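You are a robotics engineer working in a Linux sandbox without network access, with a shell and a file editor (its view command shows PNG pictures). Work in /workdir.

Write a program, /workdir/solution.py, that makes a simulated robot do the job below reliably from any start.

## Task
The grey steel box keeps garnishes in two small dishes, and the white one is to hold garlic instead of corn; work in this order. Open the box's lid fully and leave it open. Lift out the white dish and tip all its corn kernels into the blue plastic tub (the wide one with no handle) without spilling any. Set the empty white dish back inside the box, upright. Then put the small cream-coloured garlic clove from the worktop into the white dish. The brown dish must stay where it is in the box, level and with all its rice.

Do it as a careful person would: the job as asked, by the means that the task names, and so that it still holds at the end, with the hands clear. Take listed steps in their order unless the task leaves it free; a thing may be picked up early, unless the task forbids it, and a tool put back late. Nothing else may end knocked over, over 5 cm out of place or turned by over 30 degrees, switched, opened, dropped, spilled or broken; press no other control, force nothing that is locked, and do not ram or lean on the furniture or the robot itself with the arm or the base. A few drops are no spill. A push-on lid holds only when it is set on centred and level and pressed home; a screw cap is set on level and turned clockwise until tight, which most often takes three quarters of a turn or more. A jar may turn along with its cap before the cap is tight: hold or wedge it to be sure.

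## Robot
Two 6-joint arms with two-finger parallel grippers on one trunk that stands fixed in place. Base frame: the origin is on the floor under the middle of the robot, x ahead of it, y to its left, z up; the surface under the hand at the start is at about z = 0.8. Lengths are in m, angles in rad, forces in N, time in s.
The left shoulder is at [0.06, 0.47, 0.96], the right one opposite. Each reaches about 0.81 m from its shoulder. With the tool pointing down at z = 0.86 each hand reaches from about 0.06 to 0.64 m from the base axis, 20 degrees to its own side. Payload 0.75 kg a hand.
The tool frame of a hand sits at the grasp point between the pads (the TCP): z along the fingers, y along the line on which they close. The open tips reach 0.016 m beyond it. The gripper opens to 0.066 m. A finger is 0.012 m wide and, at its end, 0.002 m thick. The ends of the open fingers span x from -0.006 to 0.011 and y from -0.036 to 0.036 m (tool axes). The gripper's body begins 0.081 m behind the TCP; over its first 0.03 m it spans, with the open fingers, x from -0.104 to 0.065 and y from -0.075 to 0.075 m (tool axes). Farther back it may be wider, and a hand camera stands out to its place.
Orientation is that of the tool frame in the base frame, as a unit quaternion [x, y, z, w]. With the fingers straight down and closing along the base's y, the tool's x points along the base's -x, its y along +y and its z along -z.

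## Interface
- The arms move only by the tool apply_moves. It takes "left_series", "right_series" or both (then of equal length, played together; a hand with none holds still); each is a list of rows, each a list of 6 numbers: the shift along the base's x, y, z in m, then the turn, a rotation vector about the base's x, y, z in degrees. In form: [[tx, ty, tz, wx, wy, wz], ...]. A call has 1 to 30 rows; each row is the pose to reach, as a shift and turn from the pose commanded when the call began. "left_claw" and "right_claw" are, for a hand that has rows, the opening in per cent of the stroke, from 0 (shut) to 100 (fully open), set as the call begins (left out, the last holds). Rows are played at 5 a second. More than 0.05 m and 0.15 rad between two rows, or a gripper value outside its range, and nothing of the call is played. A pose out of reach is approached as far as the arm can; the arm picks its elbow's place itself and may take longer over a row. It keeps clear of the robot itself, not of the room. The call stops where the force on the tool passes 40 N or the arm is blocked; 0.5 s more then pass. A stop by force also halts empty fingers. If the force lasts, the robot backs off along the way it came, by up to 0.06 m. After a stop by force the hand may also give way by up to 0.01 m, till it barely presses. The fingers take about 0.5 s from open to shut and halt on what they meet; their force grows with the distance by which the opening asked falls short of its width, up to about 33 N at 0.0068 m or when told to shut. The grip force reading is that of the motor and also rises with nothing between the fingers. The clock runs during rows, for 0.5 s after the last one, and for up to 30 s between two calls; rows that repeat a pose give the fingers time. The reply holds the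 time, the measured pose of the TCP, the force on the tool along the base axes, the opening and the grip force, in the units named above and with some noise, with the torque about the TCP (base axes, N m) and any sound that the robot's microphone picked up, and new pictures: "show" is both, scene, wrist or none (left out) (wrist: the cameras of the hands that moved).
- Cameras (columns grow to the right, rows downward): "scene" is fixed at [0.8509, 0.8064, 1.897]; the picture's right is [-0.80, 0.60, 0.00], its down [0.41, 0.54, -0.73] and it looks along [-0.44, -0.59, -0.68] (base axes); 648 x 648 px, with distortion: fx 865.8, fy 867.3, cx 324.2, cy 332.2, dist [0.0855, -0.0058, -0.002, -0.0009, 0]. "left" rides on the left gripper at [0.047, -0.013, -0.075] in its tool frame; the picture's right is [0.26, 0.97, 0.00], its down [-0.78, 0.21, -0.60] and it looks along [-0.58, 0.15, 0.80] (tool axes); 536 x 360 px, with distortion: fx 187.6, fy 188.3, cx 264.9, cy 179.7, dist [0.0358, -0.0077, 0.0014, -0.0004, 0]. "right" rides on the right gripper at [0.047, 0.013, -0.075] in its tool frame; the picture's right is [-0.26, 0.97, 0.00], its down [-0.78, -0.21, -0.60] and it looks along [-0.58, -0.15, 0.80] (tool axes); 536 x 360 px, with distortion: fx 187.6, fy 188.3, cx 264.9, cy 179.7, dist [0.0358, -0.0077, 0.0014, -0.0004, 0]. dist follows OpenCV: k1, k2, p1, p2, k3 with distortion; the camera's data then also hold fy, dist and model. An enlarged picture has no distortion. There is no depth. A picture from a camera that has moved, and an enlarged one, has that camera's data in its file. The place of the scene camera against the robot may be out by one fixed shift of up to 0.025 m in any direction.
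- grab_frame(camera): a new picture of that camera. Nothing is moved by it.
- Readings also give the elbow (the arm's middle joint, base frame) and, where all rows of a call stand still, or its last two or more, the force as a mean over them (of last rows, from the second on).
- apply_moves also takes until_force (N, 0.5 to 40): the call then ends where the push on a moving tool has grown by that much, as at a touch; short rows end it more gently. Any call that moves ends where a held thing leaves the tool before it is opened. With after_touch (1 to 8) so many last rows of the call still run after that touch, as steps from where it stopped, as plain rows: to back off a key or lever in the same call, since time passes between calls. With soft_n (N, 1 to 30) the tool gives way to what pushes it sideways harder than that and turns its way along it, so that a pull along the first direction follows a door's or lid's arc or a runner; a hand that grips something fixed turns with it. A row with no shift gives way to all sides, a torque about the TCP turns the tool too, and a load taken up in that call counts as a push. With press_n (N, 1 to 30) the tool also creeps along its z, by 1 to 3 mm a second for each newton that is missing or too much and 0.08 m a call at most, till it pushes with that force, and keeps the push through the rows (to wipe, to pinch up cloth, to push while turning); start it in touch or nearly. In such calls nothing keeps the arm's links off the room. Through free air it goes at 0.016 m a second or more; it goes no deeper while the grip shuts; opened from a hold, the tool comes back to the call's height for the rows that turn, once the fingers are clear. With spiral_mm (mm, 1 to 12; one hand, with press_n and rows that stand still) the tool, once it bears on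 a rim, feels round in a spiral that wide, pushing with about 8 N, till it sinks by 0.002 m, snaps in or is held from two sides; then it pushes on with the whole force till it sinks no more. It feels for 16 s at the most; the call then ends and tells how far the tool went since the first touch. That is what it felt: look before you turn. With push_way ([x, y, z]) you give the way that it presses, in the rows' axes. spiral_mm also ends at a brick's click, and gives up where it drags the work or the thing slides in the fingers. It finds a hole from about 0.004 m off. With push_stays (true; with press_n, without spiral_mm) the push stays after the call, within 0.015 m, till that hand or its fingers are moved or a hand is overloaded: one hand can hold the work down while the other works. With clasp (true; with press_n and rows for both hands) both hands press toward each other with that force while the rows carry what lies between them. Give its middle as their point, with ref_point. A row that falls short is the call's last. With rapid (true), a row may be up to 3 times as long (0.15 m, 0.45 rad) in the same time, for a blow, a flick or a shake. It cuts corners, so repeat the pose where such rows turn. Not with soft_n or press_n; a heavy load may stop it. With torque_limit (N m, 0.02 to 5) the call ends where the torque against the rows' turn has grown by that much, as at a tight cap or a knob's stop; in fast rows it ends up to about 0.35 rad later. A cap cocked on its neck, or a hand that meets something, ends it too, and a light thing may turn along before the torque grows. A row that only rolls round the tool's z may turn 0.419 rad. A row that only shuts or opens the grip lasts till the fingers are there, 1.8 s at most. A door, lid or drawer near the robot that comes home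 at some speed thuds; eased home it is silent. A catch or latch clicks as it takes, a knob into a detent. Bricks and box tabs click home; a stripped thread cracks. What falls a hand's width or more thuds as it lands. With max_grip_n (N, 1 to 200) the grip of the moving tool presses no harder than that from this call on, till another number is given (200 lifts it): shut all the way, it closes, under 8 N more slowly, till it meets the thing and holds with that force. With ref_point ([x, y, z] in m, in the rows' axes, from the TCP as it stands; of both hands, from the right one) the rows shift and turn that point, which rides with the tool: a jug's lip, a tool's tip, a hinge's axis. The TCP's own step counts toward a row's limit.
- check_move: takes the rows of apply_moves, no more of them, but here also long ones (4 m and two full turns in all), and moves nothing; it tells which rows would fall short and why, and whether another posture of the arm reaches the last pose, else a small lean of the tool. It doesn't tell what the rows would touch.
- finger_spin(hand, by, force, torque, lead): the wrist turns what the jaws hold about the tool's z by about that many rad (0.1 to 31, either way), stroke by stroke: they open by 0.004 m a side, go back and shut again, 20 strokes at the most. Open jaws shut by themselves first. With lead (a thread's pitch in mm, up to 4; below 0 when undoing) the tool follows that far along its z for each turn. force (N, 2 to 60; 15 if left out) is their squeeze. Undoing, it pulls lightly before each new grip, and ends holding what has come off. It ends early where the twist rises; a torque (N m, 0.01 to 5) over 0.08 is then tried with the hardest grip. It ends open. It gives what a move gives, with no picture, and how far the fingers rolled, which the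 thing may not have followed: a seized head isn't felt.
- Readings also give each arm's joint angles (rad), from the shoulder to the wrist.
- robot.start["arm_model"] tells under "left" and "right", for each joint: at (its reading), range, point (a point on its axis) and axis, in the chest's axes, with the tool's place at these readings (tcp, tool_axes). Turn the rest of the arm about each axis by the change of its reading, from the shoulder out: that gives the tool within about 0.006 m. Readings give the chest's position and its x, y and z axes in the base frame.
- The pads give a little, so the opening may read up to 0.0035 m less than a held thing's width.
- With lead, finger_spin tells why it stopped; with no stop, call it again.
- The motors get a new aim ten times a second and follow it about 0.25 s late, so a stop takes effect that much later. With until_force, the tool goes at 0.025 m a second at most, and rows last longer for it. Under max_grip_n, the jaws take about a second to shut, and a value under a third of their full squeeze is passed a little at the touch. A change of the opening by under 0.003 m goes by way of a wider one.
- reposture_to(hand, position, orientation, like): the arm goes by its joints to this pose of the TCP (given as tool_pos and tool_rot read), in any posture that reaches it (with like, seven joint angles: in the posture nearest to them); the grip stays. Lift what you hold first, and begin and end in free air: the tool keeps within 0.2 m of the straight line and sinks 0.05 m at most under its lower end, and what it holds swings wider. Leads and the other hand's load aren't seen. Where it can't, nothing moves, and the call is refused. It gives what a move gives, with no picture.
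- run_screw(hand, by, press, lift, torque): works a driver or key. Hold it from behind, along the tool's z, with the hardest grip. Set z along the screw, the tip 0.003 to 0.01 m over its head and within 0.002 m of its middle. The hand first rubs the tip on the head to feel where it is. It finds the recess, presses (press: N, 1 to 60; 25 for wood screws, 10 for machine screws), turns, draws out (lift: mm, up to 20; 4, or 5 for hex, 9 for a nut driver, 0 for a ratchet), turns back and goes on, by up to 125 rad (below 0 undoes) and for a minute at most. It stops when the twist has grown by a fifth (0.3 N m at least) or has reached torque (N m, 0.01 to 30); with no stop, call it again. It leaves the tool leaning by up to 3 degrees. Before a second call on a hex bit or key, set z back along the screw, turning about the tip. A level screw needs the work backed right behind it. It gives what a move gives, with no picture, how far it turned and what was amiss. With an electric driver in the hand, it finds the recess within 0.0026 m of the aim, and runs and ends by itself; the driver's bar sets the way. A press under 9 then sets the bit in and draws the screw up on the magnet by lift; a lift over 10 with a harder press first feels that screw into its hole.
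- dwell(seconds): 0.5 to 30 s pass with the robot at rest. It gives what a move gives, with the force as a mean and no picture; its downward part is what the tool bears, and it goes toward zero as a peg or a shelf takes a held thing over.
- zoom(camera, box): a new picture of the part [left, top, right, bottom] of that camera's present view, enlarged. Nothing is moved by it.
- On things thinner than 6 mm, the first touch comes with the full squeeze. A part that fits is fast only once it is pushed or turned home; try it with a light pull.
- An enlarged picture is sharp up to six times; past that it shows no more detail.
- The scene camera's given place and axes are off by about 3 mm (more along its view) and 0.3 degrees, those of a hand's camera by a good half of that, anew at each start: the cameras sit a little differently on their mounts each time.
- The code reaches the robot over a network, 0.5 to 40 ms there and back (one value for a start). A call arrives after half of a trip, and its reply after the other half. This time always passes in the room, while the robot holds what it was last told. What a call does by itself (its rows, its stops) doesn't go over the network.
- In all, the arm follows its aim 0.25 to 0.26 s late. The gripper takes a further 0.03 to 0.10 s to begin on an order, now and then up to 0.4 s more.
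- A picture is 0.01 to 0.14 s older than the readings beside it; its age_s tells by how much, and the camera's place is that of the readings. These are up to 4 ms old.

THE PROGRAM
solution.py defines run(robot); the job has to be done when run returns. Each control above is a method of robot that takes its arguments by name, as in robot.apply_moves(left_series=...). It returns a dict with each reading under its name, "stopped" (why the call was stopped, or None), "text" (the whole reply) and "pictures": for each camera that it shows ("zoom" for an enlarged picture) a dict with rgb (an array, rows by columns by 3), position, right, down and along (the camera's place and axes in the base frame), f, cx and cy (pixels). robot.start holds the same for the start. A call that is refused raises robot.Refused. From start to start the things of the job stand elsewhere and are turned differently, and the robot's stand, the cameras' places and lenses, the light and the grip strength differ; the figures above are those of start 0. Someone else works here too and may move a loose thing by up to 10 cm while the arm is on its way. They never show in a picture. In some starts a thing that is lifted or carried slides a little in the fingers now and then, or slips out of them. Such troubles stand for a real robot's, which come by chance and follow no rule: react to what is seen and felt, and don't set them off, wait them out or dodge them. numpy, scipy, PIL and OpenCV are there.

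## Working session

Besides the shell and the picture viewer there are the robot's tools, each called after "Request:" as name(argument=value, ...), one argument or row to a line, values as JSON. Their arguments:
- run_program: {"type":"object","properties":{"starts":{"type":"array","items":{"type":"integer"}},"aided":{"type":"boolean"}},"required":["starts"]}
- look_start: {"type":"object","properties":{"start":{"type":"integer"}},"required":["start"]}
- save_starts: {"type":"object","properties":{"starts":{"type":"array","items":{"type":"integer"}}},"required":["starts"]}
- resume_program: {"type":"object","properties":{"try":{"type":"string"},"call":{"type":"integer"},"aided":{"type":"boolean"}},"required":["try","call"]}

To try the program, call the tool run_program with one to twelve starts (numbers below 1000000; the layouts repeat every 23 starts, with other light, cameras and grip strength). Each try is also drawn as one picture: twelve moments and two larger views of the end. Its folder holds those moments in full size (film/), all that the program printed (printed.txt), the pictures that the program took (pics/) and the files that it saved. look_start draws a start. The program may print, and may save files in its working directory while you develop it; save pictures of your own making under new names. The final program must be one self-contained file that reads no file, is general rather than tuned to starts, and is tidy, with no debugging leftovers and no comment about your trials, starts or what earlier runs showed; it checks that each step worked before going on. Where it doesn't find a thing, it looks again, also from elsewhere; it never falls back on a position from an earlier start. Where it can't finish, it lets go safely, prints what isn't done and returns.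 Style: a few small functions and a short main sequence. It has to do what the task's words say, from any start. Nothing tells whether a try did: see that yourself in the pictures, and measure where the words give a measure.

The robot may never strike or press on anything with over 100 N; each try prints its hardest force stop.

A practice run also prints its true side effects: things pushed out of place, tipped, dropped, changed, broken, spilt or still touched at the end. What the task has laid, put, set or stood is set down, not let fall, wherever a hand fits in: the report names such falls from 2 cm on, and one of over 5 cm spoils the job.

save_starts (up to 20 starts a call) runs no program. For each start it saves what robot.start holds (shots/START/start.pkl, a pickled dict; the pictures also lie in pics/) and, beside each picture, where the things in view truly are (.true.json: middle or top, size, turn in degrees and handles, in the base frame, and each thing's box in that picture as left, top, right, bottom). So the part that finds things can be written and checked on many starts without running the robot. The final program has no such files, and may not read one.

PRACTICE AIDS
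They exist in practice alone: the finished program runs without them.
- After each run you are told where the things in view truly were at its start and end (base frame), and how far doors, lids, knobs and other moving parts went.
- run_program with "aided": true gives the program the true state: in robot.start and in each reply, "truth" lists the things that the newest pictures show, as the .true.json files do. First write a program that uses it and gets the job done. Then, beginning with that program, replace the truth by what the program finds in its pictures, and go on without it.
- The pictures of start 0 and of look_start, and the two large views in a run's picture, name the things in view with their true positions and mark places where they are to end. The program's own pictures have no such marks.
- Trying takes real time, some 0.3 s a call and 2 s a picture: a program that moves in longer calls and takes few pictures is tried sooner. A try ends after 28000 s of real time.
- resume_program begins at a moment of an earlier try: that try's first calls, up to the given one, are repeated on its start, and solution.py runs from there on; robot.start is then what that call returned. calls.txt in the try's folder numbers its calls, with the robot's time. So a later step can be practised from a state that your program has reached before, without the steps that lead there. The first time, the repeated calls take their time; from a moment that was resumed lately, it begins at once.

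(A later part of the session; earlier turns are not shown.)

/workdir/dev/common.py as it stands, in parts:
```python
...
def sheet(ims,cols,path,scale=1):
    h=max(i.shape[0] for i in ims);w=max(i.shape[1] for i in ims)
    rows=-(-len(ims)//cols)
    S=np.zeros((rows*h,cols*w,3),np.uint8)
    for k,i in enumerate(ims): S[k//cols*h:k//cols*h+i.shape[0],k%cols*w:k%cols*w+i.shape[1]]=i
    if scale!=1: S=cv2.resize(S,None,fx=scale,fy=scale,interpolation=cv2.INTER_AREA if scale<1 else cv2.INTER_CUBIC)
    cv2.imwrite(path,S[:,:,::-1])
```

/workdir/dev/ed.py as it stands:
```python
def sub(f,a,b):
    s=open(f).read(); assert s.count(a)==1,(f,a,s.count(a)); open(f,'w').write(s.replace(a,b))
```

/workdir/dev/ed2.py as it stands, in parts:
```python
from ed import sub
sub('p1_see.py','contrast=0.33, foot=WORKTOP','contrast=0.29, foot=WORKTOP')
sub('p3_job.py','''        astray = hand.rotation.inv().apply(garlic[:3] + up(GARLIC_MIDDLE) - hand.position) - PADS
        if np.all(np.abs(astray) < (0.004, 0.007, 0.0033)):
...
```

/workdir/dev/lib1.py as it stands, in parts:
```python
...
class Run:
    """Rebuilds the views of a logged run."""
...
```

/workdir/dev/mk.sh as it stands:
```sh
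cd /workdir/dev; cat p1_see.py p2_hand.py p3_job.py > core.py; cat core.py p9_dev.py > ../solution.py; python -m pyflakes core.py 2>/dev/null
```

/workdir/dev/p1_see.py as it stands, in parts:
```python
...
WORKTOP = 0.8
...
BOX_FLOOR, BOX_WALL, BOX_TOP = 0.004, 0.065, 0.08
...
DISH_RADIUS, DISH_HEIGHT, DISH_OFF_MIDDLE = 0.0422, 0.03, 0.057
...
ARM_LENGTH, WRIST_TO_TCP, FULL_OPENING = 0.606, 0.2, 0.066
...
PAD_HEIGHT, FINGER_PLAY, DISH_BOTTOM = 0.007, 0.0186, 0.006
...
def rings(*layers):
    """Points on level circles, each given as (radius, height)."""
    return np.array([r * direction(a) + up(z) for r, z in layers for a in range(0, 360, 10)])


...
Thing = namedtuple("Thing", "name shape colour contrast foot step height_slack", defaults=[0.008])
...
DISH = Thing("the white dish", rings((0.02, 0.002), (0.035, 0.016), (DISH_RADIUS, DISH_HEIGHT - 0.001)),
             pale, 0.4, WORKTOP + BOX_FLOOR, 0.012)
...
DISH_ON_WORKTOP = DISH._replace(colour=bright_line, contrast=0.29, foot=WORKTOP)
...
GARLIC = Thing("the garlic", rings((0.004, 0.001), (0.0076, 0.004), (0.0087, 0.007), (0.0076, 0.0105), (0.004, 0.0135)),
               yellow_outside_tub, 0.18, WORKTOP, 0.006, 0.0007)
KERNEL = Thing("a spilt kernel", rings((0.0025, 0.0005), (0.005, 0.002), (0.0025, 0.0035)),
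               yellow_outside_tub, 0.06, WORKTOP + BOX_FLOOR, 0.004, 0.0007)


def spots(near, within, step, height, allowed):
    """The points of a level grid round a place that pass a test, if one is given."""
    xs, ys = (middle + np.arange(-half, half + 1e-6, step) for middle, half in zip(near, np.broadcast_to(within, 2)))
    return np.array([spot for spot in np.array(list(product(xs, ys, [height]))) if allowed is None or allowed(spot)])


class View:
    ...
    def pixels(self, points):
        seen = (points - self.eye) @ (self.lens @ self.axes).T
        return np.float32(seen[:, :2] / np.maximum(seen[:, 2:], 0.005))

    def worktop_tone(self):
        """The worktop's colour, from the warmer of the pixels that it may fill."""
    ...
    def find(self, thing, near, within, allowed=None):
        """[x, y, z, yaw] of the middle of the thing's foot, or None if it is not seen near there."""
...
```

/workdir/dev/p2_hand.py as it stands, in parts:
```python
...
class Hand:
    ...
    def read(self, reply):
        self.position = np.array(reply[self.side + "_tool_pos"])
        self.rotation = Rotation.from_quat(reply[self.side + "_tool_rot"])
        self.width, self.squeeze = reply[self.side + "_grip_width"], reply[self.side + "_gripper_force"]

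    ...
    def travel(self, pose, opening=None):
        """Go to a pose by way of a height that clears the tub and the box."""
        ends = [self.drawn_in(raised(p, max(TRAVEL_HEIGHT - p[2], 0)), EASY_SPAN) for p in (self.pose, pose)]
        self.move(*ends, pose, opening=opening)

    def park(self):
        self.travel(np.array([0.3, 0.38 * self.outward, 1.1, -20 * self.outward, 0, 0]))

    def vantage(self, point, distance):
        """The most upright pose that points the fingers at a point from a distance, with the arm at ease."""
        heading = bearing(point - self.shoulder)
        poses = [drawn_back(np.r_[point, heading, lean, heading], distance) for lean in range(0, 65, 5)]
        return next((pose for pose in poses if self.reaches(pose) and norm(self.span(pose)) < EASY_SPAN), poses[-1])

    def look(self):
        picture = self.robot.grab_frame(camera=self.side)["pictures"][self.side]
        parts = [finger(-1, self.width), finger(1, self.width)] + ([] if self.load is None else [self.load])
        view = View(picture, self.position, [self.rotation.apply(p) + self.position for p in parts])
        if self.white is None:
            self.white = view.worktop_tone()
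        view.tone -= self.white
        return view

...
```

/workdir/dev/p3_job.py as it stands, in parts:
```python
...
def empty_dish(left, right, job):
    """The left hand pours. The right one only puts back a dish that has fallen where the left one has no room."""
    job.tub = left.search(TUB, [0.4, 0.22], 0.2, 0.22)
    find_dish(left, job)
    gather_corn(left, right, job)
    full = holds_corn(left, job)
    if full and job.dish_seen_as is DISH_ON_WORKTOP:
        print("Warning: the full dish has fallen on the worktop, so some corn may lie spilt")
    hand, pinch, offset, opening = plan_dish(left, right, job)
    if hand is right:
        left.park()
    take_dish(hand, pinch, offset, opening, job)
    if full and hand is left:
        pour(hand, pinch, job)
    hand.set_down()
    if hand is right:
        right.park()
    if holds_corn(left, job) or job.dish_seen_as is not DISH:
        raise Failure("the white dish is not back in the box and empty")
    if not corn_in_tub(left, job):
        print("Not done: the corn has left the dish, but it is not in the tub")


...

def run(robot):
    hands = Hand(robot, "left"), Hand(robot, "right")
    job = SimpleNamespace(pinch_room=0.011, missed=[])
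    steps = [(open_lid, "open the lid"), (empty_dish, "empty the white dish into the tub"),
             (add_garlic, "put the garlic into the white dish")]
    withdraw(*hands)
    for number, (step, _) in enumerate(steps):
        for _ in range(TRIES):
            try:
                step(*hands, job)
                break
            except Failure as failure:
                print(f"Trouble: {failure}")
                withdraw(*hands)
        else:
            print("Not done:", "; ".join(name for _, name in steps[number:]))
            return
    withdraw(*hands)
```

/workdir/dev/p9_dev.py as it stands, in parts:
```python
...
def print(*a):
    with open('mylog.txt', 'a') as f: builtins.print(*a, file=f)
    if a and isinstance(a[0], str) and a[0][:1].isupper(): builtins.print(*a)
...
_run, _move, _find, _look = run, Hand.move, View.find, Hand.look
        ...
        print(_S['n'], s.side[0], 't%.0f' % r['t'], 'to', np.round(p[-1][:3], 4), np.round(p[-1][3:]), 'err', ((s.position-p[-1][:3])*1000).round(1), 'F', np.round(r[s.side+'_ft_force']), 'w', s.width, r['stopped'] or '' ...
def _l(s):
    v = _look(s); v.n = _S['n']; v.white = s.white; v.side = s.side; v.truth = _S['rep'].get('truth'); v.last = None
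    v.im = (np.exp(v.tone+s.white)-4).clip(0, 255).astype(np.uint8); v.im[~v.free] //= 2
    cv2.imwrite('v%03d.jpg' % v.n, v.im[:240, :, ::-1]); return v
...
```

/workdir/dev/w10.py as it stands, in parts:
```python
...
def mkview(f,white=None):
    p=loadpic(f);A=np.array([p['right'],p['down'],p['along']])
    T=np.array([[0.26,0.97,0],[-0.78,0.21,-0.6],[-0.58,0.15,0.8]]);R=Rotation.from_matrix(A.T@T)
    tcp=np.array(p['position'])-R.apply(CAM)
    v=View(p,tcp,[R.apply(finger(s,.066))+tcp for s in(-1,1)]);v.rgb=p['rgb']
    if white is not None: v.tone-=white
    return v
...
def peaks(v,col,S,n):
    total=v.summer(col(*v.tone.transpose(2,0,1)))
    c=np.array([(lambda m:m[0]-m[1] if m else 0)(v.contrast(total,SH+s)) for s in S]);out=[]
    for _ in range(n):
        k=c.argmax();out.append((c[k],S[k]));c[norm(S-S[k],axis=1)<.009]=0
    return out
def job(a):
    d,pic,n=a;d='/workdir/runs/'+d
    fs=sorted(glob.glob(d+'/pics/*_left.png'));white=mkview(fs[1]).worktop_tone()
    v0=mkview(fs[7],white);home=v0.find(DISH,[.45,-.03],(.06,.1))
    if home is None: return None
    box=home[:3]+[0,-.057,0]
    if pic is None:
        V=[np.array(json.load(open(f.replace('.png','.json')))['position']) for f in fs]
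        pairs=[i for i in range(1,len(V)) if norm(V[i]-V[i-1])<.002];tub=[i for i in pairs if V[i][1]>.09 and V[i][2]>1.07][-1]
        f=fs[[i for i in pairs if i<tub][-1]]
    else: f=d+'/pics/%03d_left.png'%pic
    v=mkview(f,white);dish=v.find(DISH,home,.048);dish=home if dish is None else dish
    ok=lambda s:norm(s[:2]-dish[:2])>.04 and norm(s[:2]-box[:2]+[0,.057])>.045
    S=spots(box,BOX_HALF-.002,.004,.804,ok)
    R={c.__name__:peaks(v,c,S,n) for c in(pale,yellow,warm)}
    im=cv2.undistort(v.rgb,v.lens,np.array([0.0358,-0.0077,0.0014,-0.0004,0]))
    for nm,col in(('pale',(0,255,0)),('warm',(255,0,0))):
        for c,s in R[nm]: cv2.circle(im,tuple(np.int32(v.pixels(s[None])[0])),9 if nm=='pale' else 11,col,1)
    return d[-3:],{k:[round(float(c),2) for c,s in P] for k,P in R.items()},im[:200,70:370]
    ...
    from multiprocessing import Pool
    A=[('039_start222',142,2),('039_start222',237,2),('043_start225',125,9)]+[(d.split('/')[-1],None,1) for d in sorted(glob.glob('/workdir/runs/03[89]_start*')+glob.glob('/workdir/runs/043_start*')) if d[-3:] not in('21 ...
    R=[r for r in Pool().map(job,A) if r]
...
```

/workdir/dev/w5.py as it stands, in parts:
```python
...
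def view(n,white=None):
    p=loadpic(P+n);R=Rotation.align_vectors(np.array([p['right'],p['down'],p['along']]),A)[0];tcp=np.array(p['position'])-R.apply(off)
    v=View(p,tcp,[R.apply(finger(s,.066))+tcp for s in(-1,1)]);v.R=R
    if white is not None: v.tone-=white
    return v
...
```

View /tmp/a.png

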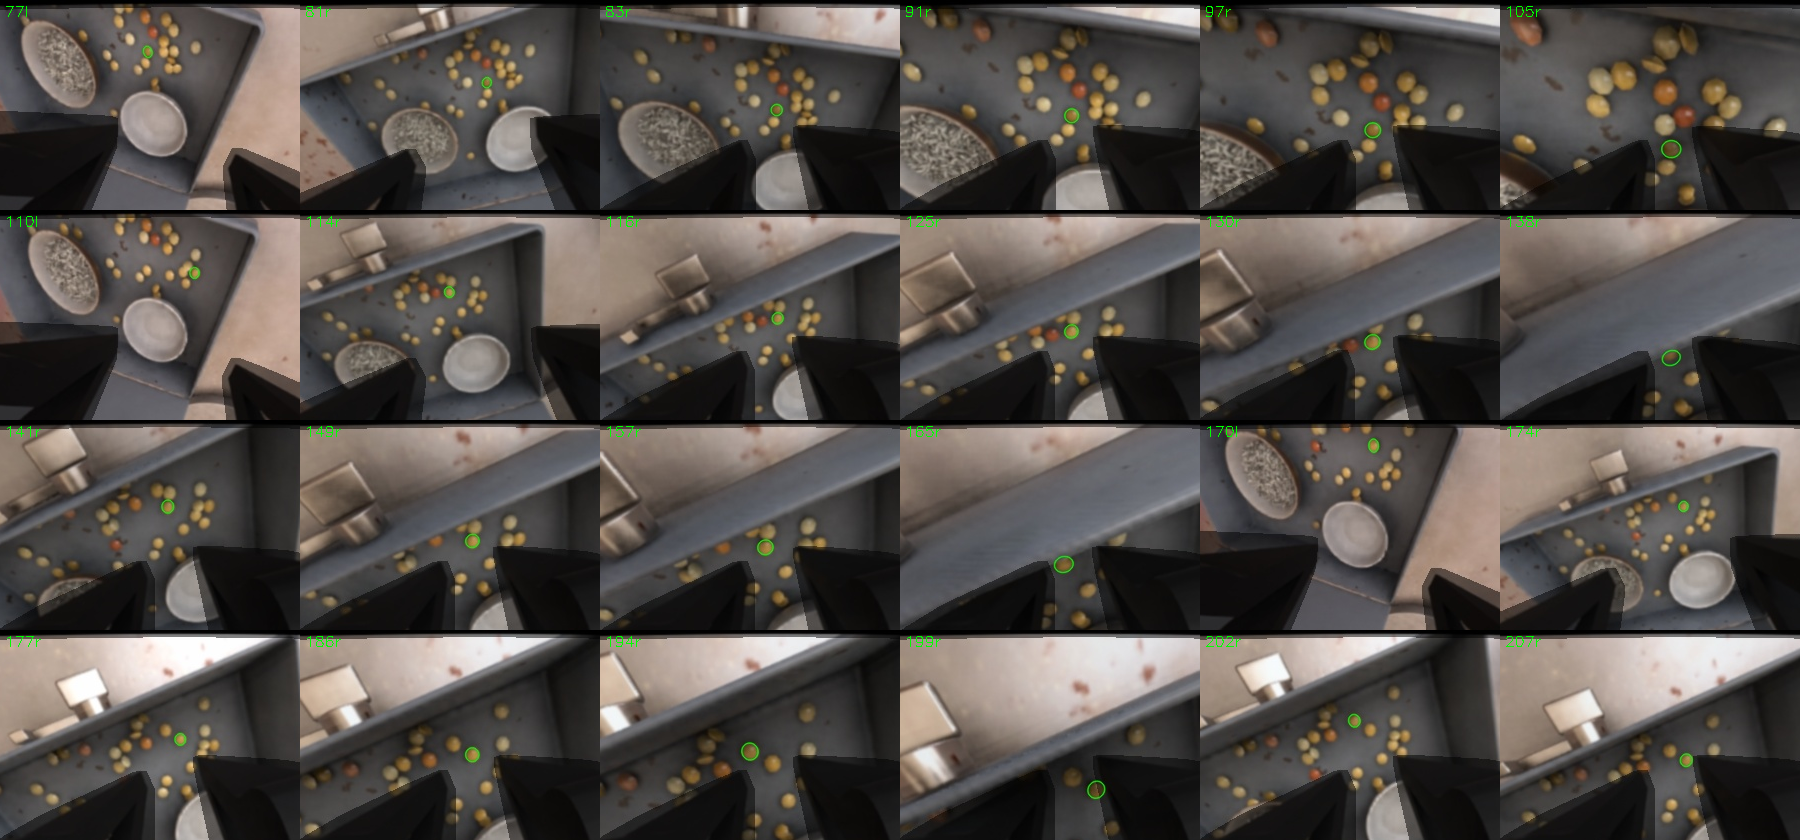

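```bash
cd /workdir/dev && mkdir -p gather_try && cp p1_see.py p2_hand.py p3_job.py gather_try/ && head -3 p2_hand.py p3_job.py && python - <<'EOF'
from ed import sub
s=open('core_043.py').read()
a=s.index(open('p2_hand.py').read()[:90]);b=s.index(open('p3_job.py').read()[:90])
for n,t in (('p1_see.py',s[:a]),('p2_hand.py',s[a:b]),('p3_job.py',s[b:])): open(n,'w').write(t)
sub('p1_see.py','''               yellow_outside_tub, 0.18, WORKTOP, 0.006, 0.0007)
''','''               yellow_outside_tub, 0.18, WORKTOP, 0.006, 0.0007)
KERNEL = Thing("a spilt kernel", rings((0.0025, 0.0005), (0.005, 0.002), (0.0025, 0.0035)),
               yellow_outside_tub, 0.06, WORKTOP + BOX_FLOOR / 2, 0.004, 0.0007)
''')
sub('p3_job.py','''    if full and job.dish_seen_as is DISH_ON_WORKTOP:
        print("Warning: the full dish has fallen on the worktop, so some corn may lie spilt")
''','')
sub('p3_job.py','''def run(robot):
''','''def check_for_spills(left, right, job):
    """Look over the box and the worktop. Kernels lie too flat for the fingers, so they are only reported."""
    def in_the_open(spot):
        return all(norm(spot[:2] - dish[:2]) > DISH_RADIUS for dish in (job.dish, job.brown_dish))

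    right.park()
    for point in (job.home[:3], (job.home + job.tub)[:3] / 2):
        left.travel(left.vantage(point, 0.18), opening=FULL_OPENING)
        if left.look().find(KERNEL, [0.4, point[1]], (0.14, 0.16), in_the_open) is not None:
            print("Not done: some corn lies spilt outside the tub")
            return


def run(robot):
''')
sub('p3_job.py','''(add_garlic, "put the garlic into the white dish")]''','''(add_garlic, "put the garlic into the white dish"), (check_for_spills, "check for spilt corn")]''')
EOF
cat p1_see.py p2_hand.py p3_job.py > core.py; diff core_043.py core.py
cat > w11.py <<'EOF'
from w10 import *
# the last left-hand look at the box with the garlic in the dish, or the look at the tub with the garlic left out
def job(d):
    r=Run(d);F=[f for f in r.F if f['side']=='left'];G=[i for i,f in enumerate(F) if f['thing']=='the garlic']
    if not G: return []
    g=G[0];res=[]
    fs=[F[g-1],F[g-2]]+([F[-1]] if F[-1]['thing']=='the garlic' and F[-1]['r'] is not None and F[-1]['n']==r.F[-1]['n'] else [])
    for k,f in enumerate(fs):
        al=[t for (_,_,q) in r.L[:f['n']+1] for t in q.get('truth',[]) if 'centre' in t]
        last=lambda nm:np.array([t['centre'] for t in al if t['name']==nm][-1])
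        box,gar=last('cash box'),last('garlic clove')
        dish=[x['r'] for x in F if x['thing']=='the white dish' and x['r'] is not None and x['n']<=f['n']][-1]
        ok=lambda s:(k==2 or norm(s[:2]-gar[:2])>.04) and norm(s[:2]-dish[:2])>DISH_RADIUS and norm(s[:2]-dish[:2]+[0,.114])>DISH_RADIUS
        v=r.view(f,f['white']);y=dish[1] if k!=1 else dish[1]+.12
        S=spots([.4,y],(.14,.16),.004,.802,ok);c,s=peaks(v,yellow_outside_tub,S,1)[0]
        im=cv2.undistort(v.rgb,v.lens,np.array([0.0358,-0.0077,0.0014,-0.0004,0]));cv2.circle(im,tuple(np.int32(v.pixels(s[None])[0])),10,(0,255,0),1)
        res.append((round(float(c),3),d[-3:],k,im[:200,60:480]))
    return res
if __name__=='__main__':
    from multiprocessing import Pool
    D=sorted(glob.glob('/workdir/runs/03[67]_start*'))+['/workdir/runs/041_start219','/workdir/runs/042_start208']
    R=sorted([x for res in Pool().map(job,D) for x in res],key=lambda x:-x[0])
    print(len(R),[x[:3] for x in R[:16]]);sheet([x[3] for x in R[:9]],3,'/tmp/a.png',1.1)
EOF
time python w11.py
```

```text
==> p2_hand.py <==

# ---------------------------------------------------------------- planning


==> p3_job.py <==


# ---------------------------------------------------------------- the lid
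120a121,122
> KERNEL = Thing("a spilt kernel", rings((0.0025, 0.0005), (0.005, 0.002), (0.0025, 0.0035)),
>                yellow_outside_tub, 0.06, WORKTOP + BOX_FLOOR / 2, 0.004, 0.0007)
699,700d700
<     if full and job.dish_seen_as is DISH_ON_WORKTOP:
<         print("Warning: the full dish has fallen on the worktop, so some corn may lie spilt")
816a817,829
> def check_for_spills(left, right, job):
>     """Look over the box and the worktop. Kernels lie too flat for the fingers, so they are only reported."""
>     def in_the_open(spot):
>         return all(norm(spot[:2] - dish[:2]) > DISH_RADIUS for dish in (job.dish, job.brown_dish))
> 
>     right.park()
>     for point in (job.home[:3], (job.home + job.tub)[:3] / 2):
>         left.travel(left.vantage(point, 0.18), opening=FULL_OPENING)
>         if left.look().find(KERNEL, [0.4, point[1]], (0.14, 0.16), in_the_open) is not None:
>             print("Not done: some corn lies spilt outside the tub")
>             return
> 
> 
821c834
<              (add_garlic, "put the garlic into the white dish")]
---
>              (add_garlic, "put the garlic into the white dish"), (check_for_spills, "check for spilt corn")]
58 [(0.165, '142', 1), (0.165, '208', 1), (0.163, '208', 0), (0.162, '219', 1), (0.148, '142', 0), (0.12, '127', 2), (0.059, '219', 0), (0.032, '125', 0), (0.016, '148', 0), (0.014, '141', 0), (0.014, '147', 2), (0.014, '150', 0), (0.014, '154', 0), (0.011, '127', 1), (0.009, '147', 0), (0.008, '125', 1)]
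real	1m16.200s
user	2m25.213s
sys	0m0.580s
```

View /tmp/a.png

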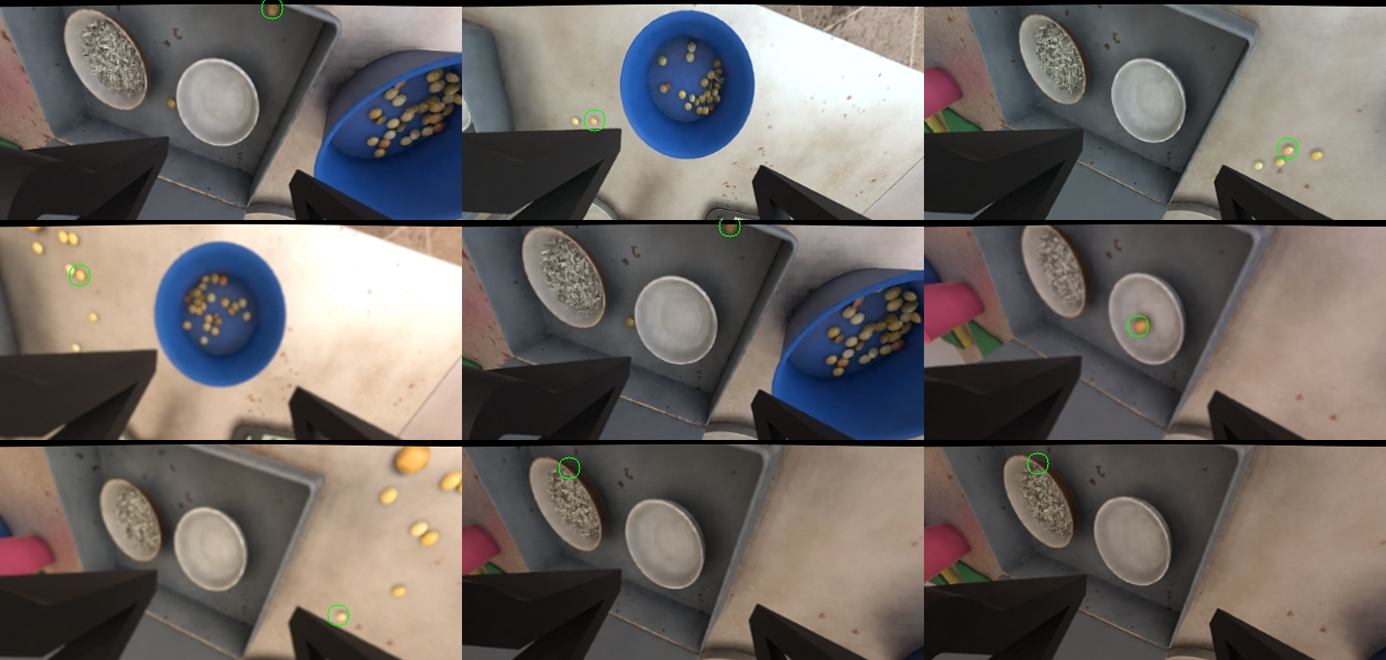

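```bash
cd /workdir/dev && python - <<'EOF'
from ed import sub
sub('p2_hand.py','''    def look(self):
        picture''','''    def look(self, *ignored):
        """A view without the fingers, their load and any bodies to be ignored, given as points round them."""
        picture''')
sub('p2_hand.py','''[self.rotation.apply(p) + self.position for p in parts])''','''[*(self.rotation.apply(p) + self.position for p in parts), *ignored])''')
sub('p3_job.py','''    """Look over the box and the worktop. Kernels lie too flat for the fingers, so they are only reported."""
    def in_the_open(spot):
        return all(norm(spot[:2] - dish[:2]) > DISH_RADIUS for dish in (job.dish, job.brown_dish))

    right.park()''','''    """Look over the box and the worktop, and report any corn that lies there."""
    right.park()''')
sub('p3_job.py','''left.look().find(KERNEL, [0.4, point[1]], (0.14, 0.16), in_the_open) is not None''','''left.look(DISH.shape + job.dish[:3]).find(KERNEL, [0.4, point[1]], (0.14, 0.16)) is not None''')
sub('p9_dev.py','''def _l(s):
    v = _look(s);''','''def _l(s, *a):
    v = _look(s, *a);''')
EOF
cat p1_see.py p2_hand.py p3_job.py > core.py; python -m pyflakes core.py; awk 'length>120' core.py; diff core_043.py core.py
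cat > w12.py <<'EOF'
from w10 import *
# the program's own KERNEL search on pictures with and without strays
def job(a):
    d,pic=a;d='/workdir/runs/'+d
    fs=sorted(glob.glob(d+'/pics/*_left.png'));white=mkview(fs[1]).worktop_tone()
    home=mkview(fs[7],white).find(DISH,[.45,-.03],(.06,.1))
    if home is None: return None
    f=fs[-1] if pic is None else d+'/pics/%03d_left.png'%pic
    v=mkview(f,white);dish=v.find(DISH,home,.036)
    if dish is None or (pic is None and v.find(GARLIC._replace(foot=dish[2]+DISH_BOTTOM),dish,.024) is None): return None
    b=np.zeros(v.free.shape,np.uint8);cv2.fillConvexPoly(b,cv2.convexHull(np.int32(v.pixels(DISH.shape+dish[:3]+[.006,-.008,0]))),1);v.free&=cv2.dilate(b,np.ones((9,9)))==0
    return d[-12:],v.find(KERNEL,[.4,home[1]],(.14,.16))
if __name__=='__main__':
    from multiprocessing import Pool
    A=[('039_start222',142),('039_start222',237)]+[(d.split('/')[-1],None) for d in sorted(glob.glob('/workdir/runs/03[6789]_start*')+glob.glob('/workdir/runs/04[13]_start*'))]
    R=[r for r in Pool().map(job,A) if r];print(len(R),[r for r in R if r[1] is not None])
EOF
time python w12.py
```

```text
120a121,122
> KERNEL = Thing("a spilt kernel", rings((0.0025, 0.0005), (0.005, 0.002), (0.0025, 0.0035)),
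>                yellow_outside_tub, 0.06, WORKTOP + BOX_FLOOR / 2, 0.004, 0.0007)
458c460,461
<     def look(self):
---
>     def look(self, *ignored):
>         """A view without the fingers, their load and any bodies to be ignored, given as points round them."""
461c464
<         view = View(picture, self.position, [self.rotation.apply(p) + self.position for p in parts])
---
>         view = View(picture, self.position, [*(self.rotation.apply(p) + self.position for p in parts), *ignored])
699,700d701
<     if full and job.dish_seen_as is DISH_ON_WORKTOP:
<         print("Warning: the full dish has fallen on the worktop, so some corn may lie spilt")
816a818,827
> def check_for_spills(left, right, job):
>     """Look over the box and the worktop, and report any corn that lies there."""
>     right.park()
>     for point in (job.home[:3], (job.home + job.tub)[:3] / 2):
>         left.travel(left.vantage(point, 0.18), opening=FULL_OPENING)
>         if left.look(DISH.shape + job.dish[:3]).find(KERNEL, [0.4, point[1]], (0.14, 0.16)) is not None:
>             print("Not done: some corn lies spilt outside the tub")
>             return
> 
> 
821c832
<              (add_garlic, "put the garlic into the white dish")]
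---
>              (add_garlic, "put the garlic into the white dish"), (check_for_spills, "check for spilt corn")]
9 [('039_start222', array([ 0.388, -0.069,  0.802, -3.894])), ('039_start222', array([ 0.386, -0.066,  0.802,  0.121]))]
python3.13: No module named pyflakes

real	0m43.571s
user	1m19.851s
sys	0m1.813s
```

```bash
cd /workdir/dev && cp core.py core_045.py && cp core.py ../solution.py && python -m py_compile ../solution.py
```

```text
(no output)
```

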